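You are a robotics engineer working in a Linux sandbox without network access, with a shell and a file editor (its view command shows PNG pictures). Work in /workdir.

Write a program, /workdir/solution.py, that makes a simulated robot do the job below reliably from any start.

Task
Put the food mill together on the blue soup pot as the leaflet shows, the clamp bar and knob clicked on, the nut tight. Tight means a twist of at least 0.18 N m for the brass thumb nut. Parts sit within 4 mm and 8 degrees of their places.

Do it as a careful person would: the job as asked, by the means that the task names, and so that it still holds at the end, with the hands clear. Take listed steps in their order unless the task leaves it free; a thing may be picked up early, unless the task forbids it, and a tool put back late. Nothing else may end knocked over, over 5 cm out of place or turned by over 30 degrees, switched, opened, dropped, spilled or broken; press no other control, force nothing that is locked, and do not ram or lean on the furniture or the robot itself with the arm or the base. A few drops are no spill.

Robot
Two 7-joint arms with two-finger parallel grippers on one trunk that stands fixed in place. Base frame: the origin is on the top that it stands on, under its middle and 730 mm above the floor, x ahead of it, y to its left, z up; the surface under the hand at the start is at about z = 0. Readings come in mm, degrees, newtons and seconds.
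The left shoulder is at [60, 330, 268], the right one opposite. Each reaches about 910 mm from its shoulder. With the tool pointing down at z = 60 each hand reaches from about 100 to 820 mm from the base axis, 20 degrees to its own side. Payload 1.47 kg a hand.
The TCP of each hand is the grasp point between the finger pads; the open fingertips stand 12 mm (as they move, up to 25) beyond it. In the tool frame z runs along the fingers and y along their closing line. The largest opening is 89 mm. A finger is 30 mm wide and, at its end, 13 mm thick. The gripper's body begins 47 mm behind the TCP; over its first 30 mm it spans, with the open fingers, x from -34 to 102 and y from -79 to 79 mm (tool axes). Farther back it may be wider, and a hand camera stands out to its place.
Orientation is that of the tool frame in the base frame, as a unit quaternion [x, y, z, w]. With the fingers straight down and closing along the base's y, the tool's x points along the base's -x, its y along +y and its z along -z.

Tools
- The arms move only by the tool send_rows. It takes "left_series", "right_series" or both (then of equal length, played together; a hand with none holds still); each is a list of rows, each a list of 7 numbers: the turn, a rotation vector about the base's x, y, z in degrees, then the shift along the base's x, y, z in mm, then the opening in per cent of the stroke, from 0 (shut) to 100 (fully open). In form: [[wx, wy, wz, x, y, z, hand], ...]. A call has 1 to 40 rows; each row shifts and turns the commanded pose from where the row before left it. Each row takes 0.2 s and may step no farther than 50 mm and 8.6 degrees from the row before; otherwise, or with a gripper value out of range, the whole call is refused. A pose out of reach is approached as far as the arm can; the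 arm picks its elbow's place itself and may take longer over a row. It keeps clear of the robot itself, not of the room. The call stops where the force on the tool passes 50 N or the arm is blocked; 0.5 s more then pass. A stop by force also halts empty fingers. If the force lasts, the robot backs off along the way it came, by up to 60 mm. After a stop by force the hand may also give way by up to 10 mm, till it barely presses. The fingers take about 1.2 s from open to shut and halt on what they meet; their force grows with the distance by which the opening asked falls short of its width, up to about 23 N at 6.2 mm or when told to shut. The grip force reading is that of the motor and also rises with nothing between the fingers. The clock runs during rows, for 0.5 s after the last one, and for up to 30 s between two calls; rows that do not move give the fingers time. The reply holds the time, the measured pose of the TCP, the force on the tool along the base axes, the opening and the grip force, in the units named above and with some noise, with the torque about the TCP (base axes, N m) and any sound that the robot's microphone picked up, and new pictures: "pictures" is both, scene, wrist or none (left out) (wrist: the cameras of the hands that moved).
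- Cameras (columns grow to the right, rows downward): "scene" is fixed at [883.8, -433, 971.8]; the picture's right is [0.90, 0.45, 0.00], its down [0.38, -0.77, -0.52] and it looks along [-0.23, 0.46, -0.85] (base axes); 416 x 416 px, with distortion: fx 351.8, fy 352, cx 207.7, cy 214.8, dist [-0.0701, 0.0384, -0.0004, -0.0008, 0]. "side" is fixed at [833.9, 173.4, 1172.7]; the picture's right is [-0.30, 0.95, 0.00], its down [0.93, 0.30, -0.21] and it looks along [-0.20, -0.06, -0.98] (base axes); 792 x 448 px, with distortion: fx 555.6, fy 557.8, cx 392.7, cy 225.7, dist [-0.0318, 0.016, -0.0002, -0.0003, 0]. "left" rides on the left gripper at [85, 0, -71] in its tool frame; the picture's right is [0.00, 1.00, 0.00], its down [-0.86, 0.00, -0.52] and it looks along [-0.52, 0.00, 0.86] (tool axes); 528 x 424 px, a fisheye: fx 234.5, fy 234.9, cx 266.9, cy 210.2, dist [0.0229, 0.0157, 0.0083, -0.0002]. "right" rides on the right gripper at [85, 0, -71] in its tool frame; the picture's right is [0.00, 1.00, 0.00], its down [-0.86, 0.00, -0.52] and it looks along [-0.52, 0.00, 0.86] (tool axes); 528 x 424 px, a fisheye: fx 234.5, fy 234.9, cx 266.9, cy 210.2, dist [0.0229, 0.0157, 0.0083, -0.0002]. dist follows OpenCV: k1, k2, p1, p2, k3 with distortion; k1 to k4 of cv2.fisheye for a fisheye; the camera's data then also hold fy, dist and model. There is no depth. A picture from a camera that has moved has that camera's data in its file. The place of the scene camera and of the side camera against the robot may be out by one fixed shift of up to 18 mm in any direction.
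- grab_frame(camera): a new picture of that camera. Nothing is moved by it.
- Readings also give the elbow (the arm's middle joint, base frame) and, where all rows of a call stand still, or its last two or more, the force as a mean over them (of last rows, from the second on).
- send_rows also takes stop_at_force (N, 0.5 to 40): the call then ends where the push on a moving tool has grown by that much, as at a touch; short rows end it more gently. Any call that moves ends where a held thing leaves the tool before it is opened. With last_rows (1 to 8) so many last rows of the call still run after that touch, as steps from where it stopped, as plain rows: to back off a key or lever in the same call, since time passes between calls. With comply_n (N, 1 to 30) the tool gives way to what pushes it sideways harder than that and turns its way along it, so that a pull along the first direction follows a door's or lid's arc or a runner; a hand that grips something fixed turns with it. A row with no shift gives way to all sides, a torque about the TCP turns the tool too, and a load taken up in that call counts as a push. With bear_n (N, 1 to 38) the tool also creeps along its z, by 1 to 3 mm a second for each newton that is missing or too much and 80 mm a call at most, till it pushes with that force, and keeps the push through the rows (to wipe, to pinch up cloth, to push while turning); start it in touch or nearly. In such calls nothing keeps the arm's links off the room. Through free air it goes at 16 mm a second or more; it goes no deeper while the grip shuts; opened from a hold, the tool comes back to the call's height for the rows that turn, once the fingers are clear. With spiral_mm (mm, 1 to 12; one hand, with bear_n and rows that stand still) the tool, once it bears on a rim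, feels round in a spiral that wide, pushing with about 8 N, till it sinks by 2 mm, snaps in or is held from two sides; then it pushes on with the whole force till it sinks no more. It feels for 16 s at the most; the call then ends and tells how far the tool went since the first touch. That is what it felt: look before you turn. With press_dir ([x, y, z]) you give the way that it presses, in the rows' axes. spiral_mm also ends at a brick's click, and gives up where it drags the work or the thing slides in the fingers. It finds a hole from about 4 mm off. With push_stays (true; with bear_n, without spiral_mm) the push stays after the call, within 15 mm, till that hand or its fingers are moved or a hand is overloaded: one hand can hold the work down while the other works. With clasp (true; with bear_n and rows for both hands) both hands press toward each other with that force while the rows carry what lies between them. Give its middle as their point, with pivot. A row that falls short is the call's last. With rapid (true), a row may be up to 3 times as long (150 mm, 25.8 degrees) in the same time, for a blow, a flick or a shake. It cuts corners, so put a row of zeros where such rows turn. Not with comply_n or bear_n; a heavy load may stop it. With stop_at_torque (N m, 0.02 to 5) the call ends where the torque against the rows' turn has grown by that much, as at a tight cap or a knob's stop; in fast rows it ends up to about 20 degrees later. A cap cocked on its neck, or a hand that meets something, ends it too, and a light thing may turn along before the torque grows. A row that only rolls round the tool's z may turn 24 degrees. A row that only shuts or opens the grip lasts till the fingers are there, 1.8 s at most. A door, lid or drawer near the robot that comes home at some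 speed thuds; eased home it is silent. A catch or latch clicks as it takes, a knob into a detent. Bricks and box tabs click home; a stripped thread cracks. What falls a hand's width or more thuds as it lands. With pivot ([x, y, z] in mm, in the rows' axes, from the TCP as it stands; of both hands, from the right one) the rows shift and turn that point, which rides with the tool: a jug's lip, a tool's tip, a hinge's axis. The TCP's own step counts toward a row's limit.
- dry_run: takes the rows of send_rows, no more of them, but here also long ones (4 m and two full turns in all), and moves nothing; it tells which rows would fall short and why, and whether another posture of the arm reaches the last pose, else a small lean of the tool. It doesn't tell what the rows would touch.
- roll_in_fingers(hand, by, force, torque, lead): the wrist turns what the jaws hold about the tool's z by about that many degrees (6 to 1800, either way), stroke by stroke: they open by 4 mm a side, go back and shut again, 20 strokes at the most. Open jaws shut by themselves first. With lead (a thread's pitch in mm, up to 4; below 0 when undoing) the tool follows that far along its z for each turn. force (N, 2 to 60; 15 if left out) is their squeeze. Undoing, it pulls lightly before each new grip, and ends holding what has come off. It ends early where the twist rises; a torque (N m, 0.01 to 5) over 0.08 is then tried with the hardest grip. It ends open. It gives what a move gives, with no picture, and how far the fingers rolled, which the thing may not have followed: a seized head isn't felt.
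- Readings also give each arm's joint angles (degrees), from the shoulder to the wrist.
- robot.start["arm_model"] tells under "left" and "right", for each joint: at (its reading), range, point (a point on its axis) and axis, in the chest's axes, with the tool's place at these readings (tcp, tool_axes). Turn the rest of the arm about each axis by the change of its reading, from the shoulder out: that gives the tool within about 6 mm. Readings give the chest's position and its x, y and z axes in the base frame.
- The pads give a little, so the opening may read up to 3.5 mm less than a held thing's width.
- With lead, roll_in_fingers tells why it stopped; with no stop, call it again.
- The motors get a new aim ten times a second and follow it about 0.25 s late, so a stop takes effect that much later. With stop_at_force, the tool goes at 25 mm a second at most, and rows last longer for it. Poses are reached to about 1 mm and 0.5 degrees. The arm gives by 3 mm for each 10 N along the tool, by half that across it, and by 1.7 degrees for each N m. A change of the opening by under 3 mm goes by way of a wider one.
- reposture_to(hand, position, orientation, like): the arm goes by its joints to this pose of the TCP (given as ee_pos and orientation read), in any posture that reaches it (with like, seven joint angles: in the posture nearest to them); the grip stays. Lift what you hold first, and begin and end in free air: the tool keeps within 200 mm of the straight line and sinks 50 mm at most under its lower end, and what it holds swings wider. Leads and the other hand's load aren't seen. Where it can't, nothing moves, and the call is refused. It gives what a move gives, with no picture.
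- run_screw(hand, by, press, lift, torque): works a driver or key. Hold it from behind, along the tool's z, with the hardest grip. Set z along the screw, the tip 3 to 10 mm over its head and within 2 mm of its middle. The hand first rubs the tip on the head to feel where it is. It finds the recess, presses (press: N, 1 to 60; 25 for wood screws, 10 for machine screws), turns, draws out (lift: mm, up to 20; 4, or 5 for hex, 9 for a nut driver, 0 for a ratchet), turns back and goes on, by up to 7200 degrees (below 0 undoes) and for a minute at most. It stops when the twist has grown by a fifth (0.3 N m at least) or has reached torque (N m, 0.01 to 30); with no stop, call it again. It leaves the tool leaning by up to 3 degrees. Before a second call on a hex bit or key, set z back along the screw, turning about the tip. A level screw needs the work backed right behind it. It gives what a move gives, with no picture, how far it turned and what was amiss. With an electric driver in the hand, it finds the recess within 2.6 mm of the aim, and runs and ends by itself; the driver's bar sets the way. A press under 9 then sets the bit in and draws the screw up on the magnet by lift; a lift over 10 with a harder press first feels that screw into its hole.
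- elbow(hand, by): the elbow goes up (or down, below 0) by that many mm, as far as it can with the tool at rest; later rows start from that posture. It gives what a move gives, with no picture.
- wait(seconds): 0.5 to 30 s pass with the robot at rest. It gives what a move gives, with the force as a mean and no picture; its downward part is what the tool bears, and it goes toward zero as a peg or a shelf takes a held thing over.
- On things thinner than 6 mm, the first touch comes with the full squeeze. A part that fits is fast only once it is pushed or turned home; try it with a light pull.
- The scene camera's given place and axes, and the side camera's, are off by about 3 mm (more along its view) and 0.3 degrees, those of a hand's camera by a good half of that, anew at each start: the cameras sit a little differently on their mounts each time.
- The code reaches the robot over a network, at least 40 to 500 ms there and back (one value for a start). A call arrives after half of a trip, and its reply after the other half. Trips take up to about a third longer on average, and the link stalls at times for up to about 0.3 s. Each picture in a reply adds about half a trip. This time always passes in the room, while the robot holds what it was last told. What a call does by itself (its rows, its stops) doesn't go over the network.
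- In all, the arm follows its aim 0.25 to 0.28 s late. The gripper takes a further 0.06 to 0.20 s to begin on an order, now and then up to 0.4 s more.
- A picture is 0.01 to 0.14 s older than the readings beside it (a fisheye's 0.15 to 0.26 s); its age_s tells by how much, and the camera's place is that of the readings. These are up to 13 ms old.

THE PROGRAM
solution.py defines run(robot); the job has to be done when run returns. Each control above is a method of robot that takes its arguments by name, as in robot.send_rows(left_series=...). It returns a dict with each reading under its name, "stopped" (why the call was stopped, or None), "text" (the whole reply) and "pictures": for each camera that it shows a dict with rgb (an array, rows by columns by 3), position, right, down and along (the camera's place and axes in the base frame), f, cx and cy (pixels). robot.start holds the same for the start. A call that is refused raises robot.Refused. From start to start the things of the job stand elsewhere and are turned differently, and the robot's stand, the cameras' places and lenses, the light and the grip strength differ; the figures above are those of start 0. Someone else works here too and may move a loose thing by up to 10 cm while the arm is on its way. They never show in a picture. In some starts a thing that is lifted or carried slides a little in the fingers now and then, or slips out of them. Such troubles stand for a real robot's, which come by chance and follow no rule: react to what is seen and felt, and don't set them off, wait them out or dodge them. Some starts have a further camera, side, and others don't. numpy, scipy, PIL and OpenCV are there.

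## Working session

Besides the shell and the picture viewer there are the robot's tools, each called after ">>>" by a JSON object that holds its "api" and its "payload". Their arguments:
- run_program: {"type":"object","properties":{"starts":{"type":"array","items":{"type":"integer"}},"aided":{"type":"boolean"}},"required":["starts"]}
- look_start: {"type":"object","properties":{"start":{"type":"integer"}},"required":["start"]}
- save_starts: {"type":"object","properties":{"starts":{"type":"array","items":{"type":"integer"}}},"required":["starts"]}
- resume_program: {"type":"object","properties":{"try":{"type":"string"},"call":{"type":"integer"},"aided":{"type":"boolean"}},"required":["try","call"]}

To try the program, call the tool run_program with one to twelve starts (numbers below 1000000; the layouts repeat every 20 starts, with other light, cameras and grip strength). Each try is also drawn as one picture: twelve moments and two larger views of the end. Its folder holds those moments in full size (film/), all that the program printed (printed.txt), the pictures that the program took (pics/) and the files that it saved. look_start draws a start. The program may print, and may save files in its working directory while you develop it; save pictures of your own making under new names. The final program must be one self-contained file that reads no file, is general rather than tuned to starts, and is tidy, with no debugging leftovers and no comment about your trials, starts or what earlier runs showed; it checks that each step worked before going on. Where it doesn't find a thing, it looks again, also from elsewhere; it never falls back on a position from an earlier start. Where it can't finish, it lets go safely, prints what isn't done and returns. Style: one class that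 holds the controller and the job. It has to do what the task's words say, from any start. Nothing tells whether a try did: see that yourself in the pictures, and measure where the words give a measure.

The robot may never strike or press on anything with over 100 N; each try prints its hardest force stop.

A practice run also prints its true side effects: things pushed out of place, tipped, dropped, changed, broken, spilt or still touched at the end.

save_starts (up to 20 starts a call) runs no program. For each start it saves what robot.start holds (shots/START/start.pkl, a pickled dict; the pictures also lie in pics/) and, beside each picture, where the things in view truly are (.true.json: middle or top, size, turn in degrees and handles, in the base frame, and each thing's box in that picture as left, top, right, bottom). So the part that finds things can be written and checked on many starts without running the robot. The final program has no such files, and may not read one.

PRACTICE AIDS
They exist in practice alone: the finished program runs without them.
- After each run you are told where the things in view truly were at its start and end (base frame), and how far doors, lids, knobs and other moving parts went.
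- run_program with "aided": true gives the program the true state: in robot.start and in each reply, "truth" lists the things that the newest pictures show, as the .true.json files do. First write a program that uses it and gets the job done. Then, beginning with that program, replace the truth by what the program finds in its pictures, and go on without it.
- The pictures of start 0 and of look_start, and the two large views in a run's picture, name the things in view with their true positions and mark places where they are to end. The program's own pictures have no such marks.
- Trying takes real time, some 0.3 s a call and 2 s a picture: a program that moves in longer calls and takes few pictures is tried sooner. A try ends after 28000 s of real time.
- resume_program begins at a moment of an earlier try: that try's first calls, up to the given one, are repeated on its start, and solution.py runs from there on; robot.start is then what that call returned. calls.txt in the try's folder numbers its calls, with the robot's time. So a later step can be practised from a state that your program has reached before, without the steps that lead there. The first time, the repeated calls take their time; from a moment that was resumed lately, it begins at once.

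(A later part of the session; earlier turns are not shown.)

```bash
cd /workdir; sed -n 285,695p src/e_job.py
```

```text
            pose = upright if upright_score > 0.93 * score else pose
        if score and name == "nut" and angle_between(pose[:3, 2], self.poses.get(name, pose)[:3, 2]) > 120:
            pose = pose @ END_FOR_END[name]
        return pose, score

    def settle_spring(self, pose, views, others):
        """The coils mislead a free fit: fit a spring that is near enough to it as standing or lying flat on its floor."""
        model, tilt = MODELS["spring"], 90 * round(tilt_of(pose) / 90)
        middle = carry(pose, model.middle)
        flat = level(middle, heading(pose[:3, 2])) @ turn(Y * tilt) @ shift(*-model.middle)
        floor = terrain(self.fixtures)[cells(middle[None])][0]
        sink = carry(flat, model.skin)[:, 2].min() - floor + (0.5 if tilt else 0)
        if abs(tilt_of(pose) - tilt) > 16 or sink > 6:
            return pose
        sight = views[-1].eye - middle
        flat = shift(*(-sink / sight[2] * sight)) @ flat
        return fit_edges(model, flat, views, (2, 2, 0.1, 0.01, 0.01, 3), (3, 2, 2), others)[0]

    def take_stock(self, views):
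        """Find all that isn't built yet on the counter; gives the scores."""
        scores = {}
        for name in ("pot", "hopper", "disc", "paddle", "bar", "knob", "nut", "crank", "spring"):
            if name not in self.built:
                pose, scores[name] = self.search(name, views)
                if scores[name] > GLIMPSED:
                    self.poses[name] = level((*pose[:2, 3], 0)) if name == "pot" else pose
        return scores

    def find(self, name):
        """Look where a thing fell, over the counter and into the mill, again and from elsewhere, until it is found."""
        for nearer in (0, 120, -90):
            if name in self.poses:
                return
            places = [(place, 4) for place in self.slip_places[-1:]]
            views = [view for place, _ in places for view in self.look_over(shift(-nearer / 2) @ place)] + self.survey(nearer)
            if self.built:
                self.track(views)
            best = max(self.take_stock(views)[name], GLIMPSED)
            if self.built and best < 0.55:
                views += self.look_over(self.poses["pot"])
                self.track(views)
                places += [(self.poses["pot"], floor) for floor in (4, 76, 92, 144)]
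            for place, floor in places:
                pose, score = self.search(name, views, place[:3, 3], floor)
                if score > best:
                    self.poses[name], best = pose, score
        if name not in self.poses:
            raise RuntimeError(f"the {name} is nowhere to be seen")

    def track(self, views):
        """Bring the poses of the mill as built so far up to date; tells whether it was found.

        The hopper hides the pot, which is taken to stay put where the hopper has only slid a little.
        """
        large = [name for name in self.built if name in ("hopper", "bar")] or ["pot"]
        motion, score = fit_together([(MODELS[name], self.poses[name]) for name in large], views,
                                     (4, 4, 0.3, 0.05, 0.05, 3), (10, 5, 3, 2))
        if score < GLIMPSED:
            model, known = MODELS[large[0]], self.poses[large[0]]
            window = [(at - 135, at + 135) for at in carry(known, model.middle)[:2]]
            pose, score = refine(model, guesses(model, views, window, known[2, 3], (), 5), views, FLAT)
            if score < GLIMPSED:
                return False
            motion = pose @ inverse(known)
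        pot = self.poses["pot"]
        for name in self.built:
            self.poses[name] = motion @ self.poses[name]
        if "hopper" in self.built and apart(pot, self.poses["pot"]) < 9:
            self.poses["pot"] = pot
        return True

    def off_centre(self, name):
        return (self.poses[name] - self.poses["pot"])[:3, 3] * (1, 1, 0)

    def centred(self, within):
        return all(np.linalg.norm(self.off_centre(name)) < within for name in ("hopper", "crank"))

    def follow_pot(self):
        """A hopper that has slid by more than its play in the pot has dragged the pot along."""
        slid = self.off_centre("hopper")
        self.poses["pot"] = shift(*unit(slid) * max(np.linalg.norm(slid) - POT_PLAY, 0)) @ self.poses["pot"]

    def measure(self, name, views):
        """Measure closely how a part that is built in stands; the crank is of one piece with a tight nut."""
        piece = {name: shift(), "nut": NUT_SEAT} if name == "crank" and self.nut_tight else {name: shift()}
        lean = {"paddle": 0.8, "crank": 0.3 if self.nut_tight else 3, "nut": 2}.get(name, 0.3)
        spread, fits = (1.5, 1.5, 3 if name == "nut" else 0.7, lean, lean, 0.1 if name == "paddle" else 3), []
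        for yaw in (0, 6, -6) if name == "crank" else (0,):
            start = levelled(self.poses[name], MODELS[name].middle) @ turn(Z * yaw)
            motion, score = fit_together([(MODELS[each], start @ seat) for each, seat in piece.items()], views, spread,
                                         (5, 3, 2, 2), self.things(*piece))
            fits.append((motion @ start, score))
        pose, score = max(fits, key=lambda fit: fit[1])
        if score > GLIMPSED:
            self.poses.update({each: pose @ seat for each, seat in piece.items()})
            if name == "paddle":
                self.measure_blade(views)
        return score > GLIMPSED

    def measure_blade(self, views):
        """The paddle is nearly round, so its yaw is taken from the two ends of its blade."""
        paddle = self.poses["paddle"]
        fits = [fit_edges(BLADE_ENDS, paddle @ turn(Z * yaw), views, (0.3, 0.3, 0.3, 0.1, 0.1, 3), (3, 2, 2), self.things(), paddle)
                for yaw in range(-12, 13, 3)]
        pose, score = max(fits, key=lambda fit: fit[1] - askew(fit[0], paddle) / 100)
        if score > GLIMPSED:
            self.poses["paddle"] = paddle @ turn(Z * wrap(yaw_of(pose) - yaw_of(paddle)))

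    def seat(self, name, yaw):
        """Where a part belongs on the mill, turned to a yaw."""
        pose = self.poses[PARTS[name].base] @ PARTS[name].seat
        pose[2, 3] = seat_height(name)
        return pose @ turn(Z * (yaw - yaw_of(pose)))

    def yaws(self, name):
        """The yaws that the leaflet allows a part."""
        if name == "bar":
            return [yaw_of(self.poses["hopper"]) + half for half in (0, 180)]
        if name == "paddle":
            return [yaw_of(self.poses["hopper"]) - 90]
        return [yaw_of(self.poses["paddle"])] if name == "crank" else AROUND

    def nearest_seat(self, name, pose):
        return self.seat(name, min(self.yaws(name), key=lambda yaw: abs(wrap(yaw - yaw_of(pose)))))

    def in_place(self, name):
        error = inverse(self.nearest_seat(name, self.poses[name])) @ self.poses[name]
        return (math.hypot(*error[:2, 3]) < 5 and abs(error[2, 3]) < (8 if name == "spring" else 3.5) and tilt_of(error) < 7
                and (name in ROUND or name == "hopper" or abs(yaw_of(error)) < 7))

    def goals(self, name):
        """The poses in which a part may be let go on the mill, each with a cost.

        The hopper's yaw has to suit the tightening of the nut, and keep its handle away from over the other parts.
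        """
        seats = [self.seat(name, yaw) for yaw in self.yaws(name)]
        if name == "spring":
            return [(drop / 8, seat @ shift(z=drop)) for drop in (12, 26, 40) for seat in seats]
        if name != "hopper":
            return [(0, seat) for seat in seats]
        if not self.hopper_costs:
            heights = terrain(self.fixtures, self.wall)
            wide = widened(heights, 30)
            waiting = np.array([carry(pose, model.middle)[:2] for model, pose in self.things("pot", name)]).reshape(-1, 2)
            for seat in seats:
                handle = carry(seat, MODELS[name].patch)
                cost = 2 * plan_tightening(seat @ shift(z=93.7) @ turn(Z * -90), self.arms, heights, wide).cost
                cost += np.sum(np.maximum(75 - cdist(waiting, handle[:, :2]).min(axis=1), 0) ** 2) / 100
                self.hopper_costs.append(cost if headroom(wide, handle) > 10 else math.inf)
        return list(zip(self.hopper_costs, seats))

    def resting_places(self, name):
        """Flat places in easy reach and away from tall things, where a part may be put down for a new grasp."""
        heights, model = self.heights(name), MODELS[name]
        square = np.ones((2 * int((np.linalg.norm(model.skin[:, :2], axis=1).max() + 25) / CELL) + 1,) * 2, np.uint8)
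        high, low = cv2.dilate(heights, square), cv2.erode(heights, square)
        grid = np.stack(np.meshgrid(np.arange(360, 680, 20.0), np.arange(-400, 500, 20.0), 0), axis=-1).reshape(-1, 3)
        grid[:, 2] = high[cells(grid)]
        free = [at for at in grid[(grid[:, 2] < 10) & (grid[:, 2] - low[cells(grid)] < 1)] if self.on_counter(at, 70)]
        room = CELL * cv2.distanceTransform((heights < 50).astype(np.uint8), cv2.DIST_L2, 3)

        def cost(at):
            return abs(min(self.reach(hand, at) for hand in HANDS) - 470) - 2 * min(room[cells(at[None])][0], 200)

        places = []
        for at in sorted(free, key=cost):
            if len(places) < 4 and all(np.linalg.norm(at - other) > 120 for other in places):
                places.append(at)
        return [[level(at, yaw) for yaw in AROUND[::3]] for at in places]

    # ---- picking a part up

    def best_move(self, name, pose, goals, rise, hands=HANDS, heights=None):
        arms = {hand: (self.arms[hand], self.tool(hand)) for hand in hands}
        heights = self.heights(name) if heights is None else heights
        poses = [pose, pose @ END_FOR_END[name]] if name == "spring" else [pose]
        return min((plan_move(name, squared(name, pose), goals, rise, arms, heights, self.failed_grasps) for pose in poses),
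                   key=lambda plan: plan.cost)

    def plan(self, name, hands=HANDS, direct=False, rough=False):
        """A grasp that takes a part to its place on the mill or, unless direct, to where it can be grasped better; or None.

        That is upright if it can be, else halfway up (the bar and the crank tip over onto their feet from there),
        else as it lies now. A part whose turn hasn't come is only laid elsewhere. With rough, only the arms' reach counts.
        """
        due = list(PARTS).index(name) < len(self.built)
        pose, goals, rise = self.poses[name], self.goals(name) if due else [], max(PARTS[name].gates[0], 50)
        move_to = functools.partial(self.best_move, name, pose, hands=hands, heights=self.heights(name) - 500 * rough)
        plan = move_to(goals, rise)
        final = plan.cost < math.inf
        if not final and not direct:
            places = self.resting_places(name)
            lying, *halfway = [shift(z=0.5) @ marks(MODELS[name], rest)[0] for rest in [squared(name, pose), *HALFWAY_UP.get(name, ())]]
            for rests in (UPRIGHT, [rest for rest in halfway if tilt_of(rest) < tilt_of(pose) - 45]):
                if plan.cost == math.inf:
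                    plan = move_to([(rank, at @ rest) for rank, place in enumerate(places) for at in place for rest in rests], 50)
            for place in places:
                turns = [at @ lying for at in place]
                if plan.cost == math.inf and move_to([(0, at) for at in turns], 50).cost < math.inf:
                    plan = move_to([(self.best_move(name, at, goals, rise).cost if due else 0, at) for at in turns], 50)
        plan.final = final
        return plan if plan.cost < math.inf else None

    def approach(self, name):
        """Look at a part closely from two places over it; gives the grasp for it as it truly lies, or None."""
        plan, lookers = self.plan(name) or self.plan(name, rough=True), set()
        for _ in range(3):
            if not plan:
                raise RuntimeError(f"there is no way to grasp the {name}")
            hand, grasp, model = plan.hand, plan.pose @ plan.grip, MODELS[name]
            self.park(OTHER[hand])
            self.opening[hand] = 100.0
            views = self.look_from(hand, self.beside(hand, grasp @ shift(z=-90), 70), grasp @ shift(z=-55))
            expected = carry(self.poses[name], model.middle)
            pose, score = self.search(name, views, expected, max(4, carry(self.poses[name], model.skin)[:, 2].min() - 8))
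            moved = np.linalg.norm(carry(pose, model.middle) - expected) if score else math.inf
            if score < (GLIMPSED if moved < 10 else SEEN):
                self.false_sightings.append((name, self.poses.pop(name)))
                return None
            self.poses[name] = grounded(model, pose, self.fixtures[1:3])
            lookers.add(hand)
            plan = self.plan(name, [hand], direct=len(lookers) == 1) or self.plan(name)
            if plan and plan.hand == hand and moved < 25:
                return plan
        return None

    def holds(self):
        return abs(self.gap(self.load.hand) - self.load.width) < 4

    def held_pose(self):
        return self.tool(self.load.hand) @ inverse(self.load.grip)

    def measure_grip(self, view):
        """Find how the load lies in the fingers; tells whether it is there and fit to be placed."""
        load, model = self.load, MODELS[self.load.name]
        expected = view.tool @ inverse(load.grip)
        frame = level(carry(view.tool, (0, 0, 12)), heading(view.tool[:3, 1]) - 90)
        slips, spread, trust = [shift(), shift(z=-5), turn(Y * 8), turn(Y * -8)], (0.8, 0.4, 2.5, 1.5, 3, 3), 0.04
        if load.name == "spring":
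            slips, spread, trust = slips[:2], (0.1, 0.4, 0.8, 0.5, 0.3, 3), 0.15
        if load.name == "hopper":
            slips, spread, trust = slips + [turn(X * sag) for sag in (3, -3, 6, -6)], (0.8, 0.8, 1.5, 4, 3, 3), 0.02
        fits = [fit_edges(model, frame @ slip @ inverse(frame) @ expected, [view], spread, (6, 4, 2, 2), frame=frame)
                for slip in slips]
        pose, score = max(fits, key=lambda fit: fit[1] + trust * (fit is fits[0]))
        if score < FAINT or not self.holds():
            return False
        load.grip = inverse(pose) @ view.tool
        return True

    def close_at(self, hand, grasp, gap):
        """Bring the fingers, opened to a gap, to a grasp and shut them; tells whether they got there."""
        self.opening[hand] = gap / 0.89
        if askew(self.tool(hand), grasp) > 12 or apart(self.tool(hand), grasp) > 80:
            self.travel(hand, grasp @ shift(z=-55), raised=True)
        self.steer_elbow(hand, [grasp @ shift(z=-42), grasp])
        self.set_gap(hand, gap)
        for height, step in ((42, 5), (6, 5), (0, 2)):
            free = self.move(hand, grasp @ shift(z=-height), step, stop_at_force=4)
            if not free:
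                break
        if apart(self.tool(hand), grasp) > 4:
            return False
        if not free:
            self.move(hand, shift(z=1.5) @ self.tool(hand))
        self.set_gap(hand, 0)
        return True

    def pick_up(self, plan):
        hand, grasp = plan.hand, plan.pose @ plan.grip
        if self.close_at(hand, grasp, plan.gap):
            self.load = plan
            plan.grip = inverse(plan.pose) @ self.tool(hand)
            if self.holds():
                self.move(hand, shift(z=25) @ self.aims[hand], 10)
                if self.measure_grip(self.look(hand)):
                    return True
                if self.holds():
                    self.move(hand, grasp, 3, stop_at_force=3)
        self.failed_grasps.append(grasp)
        self.let_go(hand, plan.gap)
        return False

    def let_go(self, hand, gap, by=50):
        """Open the fingers and draw them back."""
        self.set_gap(hand, gap)
        self.load = None
        self.move(hand, self.aims[hand] @ shift(z=-by), 12)
        self.opening[hand] = 100.0

    def set_down(self, goal):
        """Lay the load down at a pose."""
        load = self.load
        if self.holds():
            self.travel(load.hand, goal @ load.grip, raised=True)
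        if self.holds():
            self.measure_grip(self.look(load.hand))
            self.move(load.hand, shift(z=20) @ goal @ load.grip, 5, stop_at_force=3)
            self.move(load.hand, shift(z=-12) @ goal @ load.grip, 2.5, stop_at_force=3)
        self.release()

    def release(self):
        """Let go of the load and keep where it is, unless it has left the fingers before."""
        load = self.load
        if self.holds():
            self.poses[load.name] = self.held_pose()
        else:
            print(f"The {load.name} slipped out of the fingers.")
            self.slip_places.append(self.tool(load.hand))
            del self.poses[load.name]
        self.let_go(load.hand, load.width + 12)

    # ---- putting a part on the mill

    def aim(self):
        """Carry the load over its place and look at both; gives the stations on the way down, or None.

        A hand that leans far takes its first look standing upright, as it judges distance badly from the side.
        """
        load, spec = self.load, PARTS[self.load.name]
        drop = (inverse(self.seat(load.name, 0)) @ load.goal)[2, 3] if load.name == "spring" else 0
        for _ in range(3):
            seat = self.seat(load.name, yaw_of(load.goal))
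            first = hover = seat @ shift(z=spec.gates[0]) @ load.grip
            if angle_between(hover[:3, 2], -Z) > 40:
                first = placed(swing(hover[:3, 2], -Z) @ hover, hover[:3, 3])
            views = self.look_from(load.hand, self.beside(load.hand, first, min(70, MODELS[load.name].radius + 15)))
            if not self.holds():
                return None
            self.travel(load.hand, hover)
            views.append(self.look(load.hand))
            if not self.measure_grip(views[-1]):
                return None
            for view in views:
                view.covers.append((MODELS[load.name], view.tool @ inverse(load.grip)))
            if self.track(views) and apart(seat, self.seat(load.name, 0)) < 12:
                break
        else:
            return None
        if spec.base != "pot":
            self.measure(spec.base, views)
        seat = self.nearest_seat(load.name, load.goal)
        stations = [seat @ shift(z=height) for height in spec.gates]
        if load.name == "bar":
            seat = level((self.poses["hopper"] @ BAR_SEAT)[:3, 3], yaw_of(seat))
            stations.append(seat @ shift(z=spec.gates[-1]))
        return stations + [seat @ shift(z=drop)]

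    def lower(self, stations):
        """Lower the load through the stations till it touches; where it catches, try again a little to the side."""
        load, offset = self.load, shift()
        for above, below in itertools.pairwise(stations):
            last, misses = below is stations[-1], []
            while True:
                self.move(load.hand, offset @ above @ load.grip, 8)
                self.move(load.hand, offset @ below @ shift(z=-4 * last) @ load.grip, 5 if above is stations[0] else 2.5,
                          stop_at_force=3)
                if not self.holds():
                    return False
                left = (self.held_pose() - below)[:3, 3]
                if left[2] < (LEEWAY.get(load.name, 2.7) if last else 2.7):
                    break
                misses.append(left[:2])
                if len(misses) == 10 or len(misses) % 4 == 2 and not self.measure_grip(self.look(load.hand)):
                    return False
                offset = shift(*likeliest_offset(misses, self.tool(load.hand)[:3, 1]))
        return True

    def press(self, hand, catches):
        """Push down, harder each time, until so many catches hold."""
        for force in (8, 15, 22):
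            if self.catches < catches:
                self.move(hand, shift(z=-6 - force) @ self.tool(hand), 1.5, stop_at_force=force)

    def fit_on(self):
        """Put the load on the mill; tells whether it went home."""
        hand, clicks, catches = self.load.hand, self.load.name in PRESS_SPOTS, self.catches + 1
        for _ in range(3):
            stations = self.aim()
            if not stations:
                return False
            down = self.lower(stations)
            if down and clicks:
                self.press(hand, catches)
            if self.catches >= catches if clicks else down:
                return True
            if not self.holds():
                return False
            self.move(hand, placed(self.tool(hand), (stations[0] @ self.load.grip)[:3, 3]), 6)
        return False

    def sits_right(self, name, views):
        """Measure a part that was put on the mill, and tell whether it is in its place.

        The nut looks alike from both ends, but upside down it doesn't take the thread and sinks onto the crank.
        """
        if name != "hopper":
            self.track(views)
        fits = [fit_edges(MODELS[name], start, views, (2, 2, 2, 3, 3, 3), (6, 4, 2, 2), self.things(name))
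                for start in (self.nearest_seat(name, self.poses[name]), self.poses[name])]
        pose, score = max(fits, key=lambda fit: fit[1])
        sunk = name == "nut" and score > GLIMPSED and pose[2, 3] < NUT_DOWN and apart(pose, self.seat(name, 0)) < 10
        self.poses[name] = pose @ END_FOR_END[name] if sunk else pose
        return score > GLIMPSED and self.in_place(name) and looks_like(name, pose, views, self.things(name))

    def attempt(self, name):
        """Pick a part up and put it on the mill, or down for a better grasp; tells whether it is now in its place."""
        if self.in_place(name) and self.sits_right(name, self.look_over(self.poses["pot"])):
            return True
        plan, catches = self.approach(name), self.catches
        if not plan or not self.pick_up(plan):
```

```bash
cd /workdir; cat src/c_vision.py
```

```text
# --------------------------------------------------------------------------------------- vision

CHANNELS = np.array([[1 / 3, 1 / 3, 1 / 3], [1.2, -1.2, 0], [0.8, 0.8, -1.6]], np.float32)
SPAN = 280


def slopes_of(rgb):
    """The gradients of brightness and colour along columns and rows, as shares of the brightness."""
    smooth = cv2.GaussianBlur(rgb, (0, 0), 0.6) @ CHANNELS.T
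    scale = 1 / (cv2.GaussianBlur(smooth[..., 0], (0, 0), 2.0) + 40)[..., None]
    return [cv2.Scharr(smooth, cv2.CV_32F, *order) * scale / 32 for order in ((1, 0), (0, 1))]


def chroma_of(rgb):
    logs = np.log(cv2.GaussianBlur(rgb, (0, 0), 0.8) + 6)
    return logs[..., :2] - logs[..., 1:]


def make_view(picture, tool, mount, gap=None):
    """A hand camera's picture with its pose, its gradients, and the posed solids that cover part of it."""
    rgb, camera = picture["rgb"].astype(np.float32), tool @ mount
    covers = [] if gap is None else [(solid(boxes=finger_boxes(gap, 1), step=50), tool)]
    return SimpleNamespace(rgb=rgb, slopes=slopes_of(rgb), tool=tool, camera=camera, eye=camera[:3, 3], covers=covers,
                           k=picture["dist"], focal=np.array([picture["f"], picture["fy"]]),
                           centre=np.array([picture["cx"], picture["cy"]]) - 0.5, overhead=None)


def find_mount(pictures):
    """How a hand's camera sits on its tool, from pictures of the open fingers."""
    views = [make_view(picture, shift(), MOUNT) for picture in pictures]
    offset, _ = fit_edges(finger_outline(), shift(), views, (3, 3, 3, 0.1, 0.1, 0.15), (10, 4, 2, 2))
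    return inverse(offset) @ MOUNT


def counter_chroma(views):
    """The counter's colour as the camera of these views renders it."""
    grid = np.stack(np.meshgrid(np.arange(280, 660, 8.0), np.arange(-450, 450, 8.0), 0), axis=-1).reshape(-1, 3)
    seen = np.vstack([sample(chroma_of(view.rgb), project(view, grid))[in_sight(view, grid)] for view in views])
    chroma = np.median(seen[seen.sum(axis=1) < np.percentile(seen.sum(axis=1), 20) + 0.2], axis=0)
    for _ in range(8):
        chroma = np.average(seen, axis=0, weights=np.exp(-((seen - chroma) ** 2).sum(axis=1) / 0.04 ** 2) + 1e-12)
    return chroma


def add_colours(view, counter):
    """Give a view its maps of red, brass, grey, wood and fine texture."""
    warm, yellow = np.moveaxis(chroma_of(view.rgb) - counter.astype(np.float32), -1, 0)
    red = np.clip((warm - 0.45) / 0.3, 0, 1)
    brass = np.clip((yellow - 1.2 * warm - 0.2) / 0.25, 0, 1)
    grey = np.clip((-yellow - 0.015) / 0.05, 0, 1) * (1 - red)
    wood = np.clip((warm + yellow - 0.15) / 0.15, 0, 1) * (1 - red) * (1 - brass)
    gx, gy = (slope[..., 0] for slope in view.slopes)
    xx, xy, yy = (cv2.GaussianBlur(product, (0, 0), 2.5) for product in (gx * gx, gx * gy, gy * gy))
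    weaker = np.sqrt(np.maximum(xx + yy - np.hypot(xx - yy, 2 * xy), 0) / 2)
    busy = np.clip((weaker - 0.01) / 0.025, 0, 1) * (1 - red) * (1 - brass) * (1 - wood)
    view.colours = np.dstack([red, brass, grey, wood, busy])
    return view


def project(view, points):
    """The pixels of points in a fisheye view."""
    p = (points - view.eye) @ view.camera[:3, :3]
    radius = np.hypot(p[..., 0], p[..., 1]) + 1e-9
    angle = np.arctan2(radius, p[..., 2])
    square, k = angle * angle, view.k
    bent = angle * (1 + square * (k[0] + square * (k[1] + square * (k[2] + square * k[3]))))
    return p[..., :2] * (bent / radius)[..., None] * view.focal + view.centre


def sample(image, pixels):
    """The image's values at an array of pixels with two or three dimensions."""
    flat = pixels.reshape(len(pixels), -1, 2).astype(np.float32)
    values = cv2.remap(image, flat, None, cv2.INTER_LINEAR)
    return values.reshape(pixels.shape[:-1] + image.shape[2:])


def in_sight(view, points, others=()):
    """Which of the points lie in the picture, hidden by neither the view's covers nor the others."""
    pixels = project(view, points)
    seen = (np.linalg.norm(pixels - view.centre, axis=1) < 258) & (pixels[:, 1] > 4) & (pixels[:, 1] < 335)
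    rays = unit(points - view.eye)
    for model, pose in [*view.covers, *others]:
        towards = carry(pose, model.middle) - view.eye
        near = seen & (towards @ towards - (rays @ towards) ** 2 < model.radius ** 2 + 4)
        if near.any():
            back = inverse(pose)
            seen[near] = ~hidden(model, carry(back, points[near]), carry(back, view.eye))
    return seen


def edge_evidence(model, pose, view, reach, others, pivot):
    """For each visible edge point: how it moves with a shift and a turn, and the edges found across it."""
    points, tangents = visible_edges(model, carry(inverse(pose), view.eye))
    points, tangents = carry(pose, points), tangents @ pose[:3, :3].T
    seen = in_sight(view, points, others)
    if not seen.any():
        return None
    points, tangents = points[seen], tangents[seen]
    offsets = np.arange(-2 * reach - 1, 2 * reach + 1.5) / 2
    pixels = project(view, points)
    by_axis = (project(view, points[:, None] + 0.1 * np.eye(3)) - pixels[:, None]) * 10
    along = np.einsum("na,nap->np", tangents, by_axis)
    share = np.minimum(np.linalg.norm(along, axis=1) * model.step / 2, 1)
    across = unit(along) @ np.array([[0.0, 1.0], [-1.0, 0.0]])
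    motion = np.einsum("nap,np->na", by_axis, across)
    jacobian = np.c_[motion, np.cross(points - pivot, motion) * np.pi / 180]
    probes = pixels[:, None] + offsets[:, None] * across[:, None]
    gx, gy = (sample(slope, probes) for slope in view.slopes)
    square = ((gx * across[:, :1, None] + gy * across[:, 1:, None]) ** 2).sum(axis=2)
    strength = np.sqrt(square) * (square / ((gx * gx + gy * gy).sum(axis=2) + 1e-12)) ** 2
    left, here, right = np.sqrt(square[:, :-2]), np.sqrt(square[:, 1:-1]), np.sqrt(square[:, 2:])
    peak = (here > left) & (here >= right)
    places = offsets[1:-1] + peak * 0.25 * (right - left) / np.maximum(2 * here - left - right, 1e-9)
    strength = strength[:, 1:-1] ** 1.5
    return jacobian, places, peak * strength / (strength + 0.025 ** 1.5), share


def fit_together(things, views, spread, reaches=(8, 4, 2), others=(), frame=None):
    """Move posed models as one body onto the views' edges.

    spread: how far they may be off along and about the frame's axes (the base's, at the first thing's middle).
    Gives the motion and the share of their edges that the pictures bear out.
    """
    frame = shift(*carry(things[0][1], things[0][0].middle)) if frame is None else frame
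    axes = np.kron(np.eye(2), frame[:3, :3])
    prior = axes @ np.diag(1 / np.square(spread)) @ axes.T
    motion, total, score = np.eye(4), np.zeros(6), 0.0
    for reach in reaches:
        pivot = carry(motion, frame[:3, 3])
        moved = [(model, motion @ pose) for model, pose in things]
        found = [edge_evidence(*thing, view, reach, [*others, *moved[:i], *moved[i + 1:]], pivot)
                 for i, thing in enumerate(moved) for view in views]
        if not any(found):
            return motion, 0.0
        jacobian, places, strength, share = (np.concatenate(item) for item in zip(*filter(None, found)))
        change = np.zeros(6)
        for width in np.geomspace(reach / 2, max(reach / 5, 0.6), 8):
            belief = strength * np.exp(-0.5 * ((places - (jacobian @ change)[:, None]) / width) ** 2)
            mass = belief.sum(axis=1) + 1e-9
            weighted = jacobian.T * (share * mass / (mass + 0.25)) / (6 * width ** 2 + 2)
            change = np.linalg.solve(weighted @ jacobian + prior,
                                     weighted @ ((belief * places).sum(axis=1) / mass) - prior @ total)
        near = strength * np.exp(-0.5 * ((places - (jacobian @ change)[:, None]) / 0.8) ** 2)
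        score = float(near.max(axis=1) @ share / (share.sum() + 5))
        motion = shift(*(pivot + change[:3])) @ turn(change[3:]) @ shift(*-pivot) @ motion
        total += change
    return motion, score


def fit_edges(model, pose, views, spread, reaches=(8, 4, 2), others=(), frame=None):
    motion, score = fit_together([(model, pose)], views, spread, reaches, others, frame)
    return motion @ pose, score


def thinned(points, most):
    return points[np.linspace(0, len(points) - 1, min(most, len(points))).astype(int)]


def colour_share(model, pose, views, others, colour):
    """How much of the model's patch shows a colour."""
    if colour is None:
        return 1.0
    patch = carry(pose, thinned(model.patch, 200))
    values = np.concatenate([sample(view.colours, project(view, patch))[in_sight(view, patch, others), colour - RED]
                             for view in views])
    return float(values.sum() / (len(values) + 10))


def looks_like(name, pose, views, others):
    """In the mill the edges of the round parts pass for one another, so a part's surface has to bear them out.

    The sieve's holes and the spring's coils show as fine texture, and the paddle covers the holes.
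    """
    model = MODELS[name]
    share = functools.partial(colour_share, model, pose, best_views(model, pose, views, others) or views, others)
    if name in ("disc", "spring", "paddle"):
        return (share(BUSY) > 0.45) != (name == "paddle")
    return share(model.colour) > 0.2


def overhead(view):
    """A view's edges in six directions and its colours, as a camera that looks straight down would see them."""
    if view.overhead is None:
        offsets = np.arange(-SPAN, SPAN + 1) / view.focal[0]
        rays = np.stack(np.meshgrid(offsets, offsets, -1.0, indexing="ij"), axis=-1)[:, :, 0]
        pixels = project(view, view.eye + rays)
        gy, gx = slopes_of(sample(view.rgb, pixels))
        xx, xy, yy = ((a * b).sum(axis=2) for a, b in ((gx, gx), (gx, gy), (gy, gy)))
        edges = []
        for angle in np.radians(range(0, 180, 30)):
            square = np.maximum(xx * math.sin(angle) ** 2 - xy * math.sin(2 * angle) + yy * math.cos(angle) ** 2, 0)
            strength = square * (square / (xx + yy + 1e-12)) ** 6
            edges.append(strength / (strength + 0.02 ** 2))
        maps = np.dstack([*edges, sample(view.colours, pixels)])
        view.overhead = (maps * 255).astype(np.uint8), rays[::5, ::5]
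    return view.overhead


def layer_maker(views, xs, ys, floor, others, free):
    """Gives a function from a height to the views' mean overhead maps on the free part of a level grid that high."""
    mask = free(np.stack(np.meshgrid(xs, ys, 0, indexing="ij"), axis=-1).reshape(-1, 3)).reshape(len(xs), len(ys))
    sources = []
    for view in views:
        maps, rays = overhead(view)
        drop = view.eye[2] - floor
        seen = in_sight(view, view.eye + rays.reshape(-1, 3) * drop, others).reshape(rays.shape[:2])
        weight = cv2.resize((seen / (rays * rays).sum(axis=2) ** 2).astype(np.float32), maps.shape[:2]) / drop
        size = int((xs[1] - xs[0]) * view.focal[0] / drop) + 1 | 1
        edges = cv2.dilate(maps[..., :RED].copy(), np.ones((size, size), np.uint8))
        sources.append((view, weight, np.moveaxis(np.dstack([edges, maps[..., RED:]]), -1, 0)))

    @functools.cache
    def layer(z):
        total, mass = np.zeros((BUSY + 1, len(xs), len(ys)), np.float32), np.full((len(xs), len(ys)), 2e-4, np.float32)
        for view, weight, maps in sources:
            scale = view.focal[0] / max(view.eye[2] - z, 1)
            rows, columns = (np.rint((axis - at) * scale + SPAN).astype(int) for axis, at in zip((xs, ys), view.eye))
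            i, j = (slice(*np.searchsorted(index, (0, 2 * SPAN))) for index in (rows, columns))
            part = weight[rows[i]][:, columns[j]]
            total[:, i, j] += maps[:, rows[i]][:, :, columns[j]] * part
            mass[i, j] += part
        return (total * mask / mass).astype(np.uint8)
    return layer


def marks(model, rest):
    """A model lying on z = 0 about the z axis: its pose, and its edges and colour as rows of x, y, z, channel."""
    skin = carry(rest, model.skin)
    pose = shift(*-carry(rest, model.middle)[:2], -skin[:, 2].min()) @ rest
    points, tangents = visible_edges(model, carry(inverse(pose), (1, 1, 400)))
    tangents = tangents @ pose[:3, :3].T
    edges = np.c_[carry(pose, points), np.rint(np.arctan2(tangents[:, 1], tangents[:, 0]) * 6 / np.pi) % 6]
    groups = [thinned(edges[(np.abs(tangents[:, 2]) < 0.9) & (edges[:, 2] < 110)], 50)]
    if model.colour is not None:
        groups.append(np.insert(carry(pose, thinned(model.patch, 24)), 3, model.colour, axis=1))
    return pose, groups


def guesses(model, views, window, floor, others, count, free=lambda points: np.ones(len(points), bool)):
    """The poses, with their middles in a window ((x, x), (y, y)), that match the views best at a rough look."""
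    cell, rim = max(3.0, model.step), int(model.radius / max(3.0, model.step)) + 2
    xs, ys = (np.arange(low - rim * cell, high + rim * cell, cell) for low, high in window)
    layer = layer_maker(views, xs, ys, floor, others, free)
    rows, columns, found = len(xs) - 2 * rim, len(ys) - 2 * rim, []
    for rest in model.rests:
        pose, groups = marks(model, rest)
        score = np.ones((rows, columns), np.float32)
        for group in groups:
            total = np.zeros((rows, columns), np.uint16)
            for i, j, z, channel in np.rint(group / (cell, cell, 4, 1)).astype(int) + (rim, rim, 0, 0):
                total += layer(floor + 4 * z)[channel, i:i + rows, j:j + columns]
            score *= total / np.float32(255 * len(group)) + np.float32(0.1)
        for _ in range(3):
            i, j = np.unravel_index(score.argmax(), score.shape)
            found.append((score[i, j], shift(xs[i + rim], ys[j + rim], floor) @ pose))
            score[max(i - 8, 0):i + 9, max(j - 8, 0):j + 9] = 0
    chosen = []
    for _, pose in sorted(found, key=lambda item: -item[0]):
        close = [other for other in chosen if np.linalg.norm(carry(pose - other, model.middle)) < 40]
        if len(close) < count / 2 and len(chosen) < count and all(misfit(model, pose, other) > 1 for other in close):
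            chosen.append(pose)
    return chosen


def misfit(model, a, b):
    """How far two poses of a model differ, in steps that an edge fit can bridge."""
    return max(np.linalg.norm(carry(a - b, model.middle)) / 8, askew(a, b) / 20)


def best_views(model, pose, views, others, count=3):
    """The views that show most of a model, and largest."""
    skin = carry(pose, thinned(model.skin, 60))
    worth = [in_sight(view, skin, others).mean() ** 2 / np.linalg.norm(skin[0] - view.eye) for view in views]
    return [views[i] for i in np.argsort(worth)[::-1][:count] if worth[i] > 0.15 * max(worth)]


def refine(model, poses, views, spread, others=(), plausible=lambda pose: True):
    """Fit each of the poses; gives the best plausible one and its score."""
    best = None, 0.0
    for pose in poses:
        useful = best_views(model, pose, views, others, 3 if model.radius < 150 else 8)
        if useful:
            pose, score = fit_edges(model, pose, useful, spread, (6, 4, 2, 2), others)
            share = colour_share(model, pose, useful, others, model.colour)
            score *= min(1, 0.15 + share * (2.5 if model.colour == GREY else 1.4))
            best = (pose, score) if score > best[1] and plausible(pose) else best
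    return best
```

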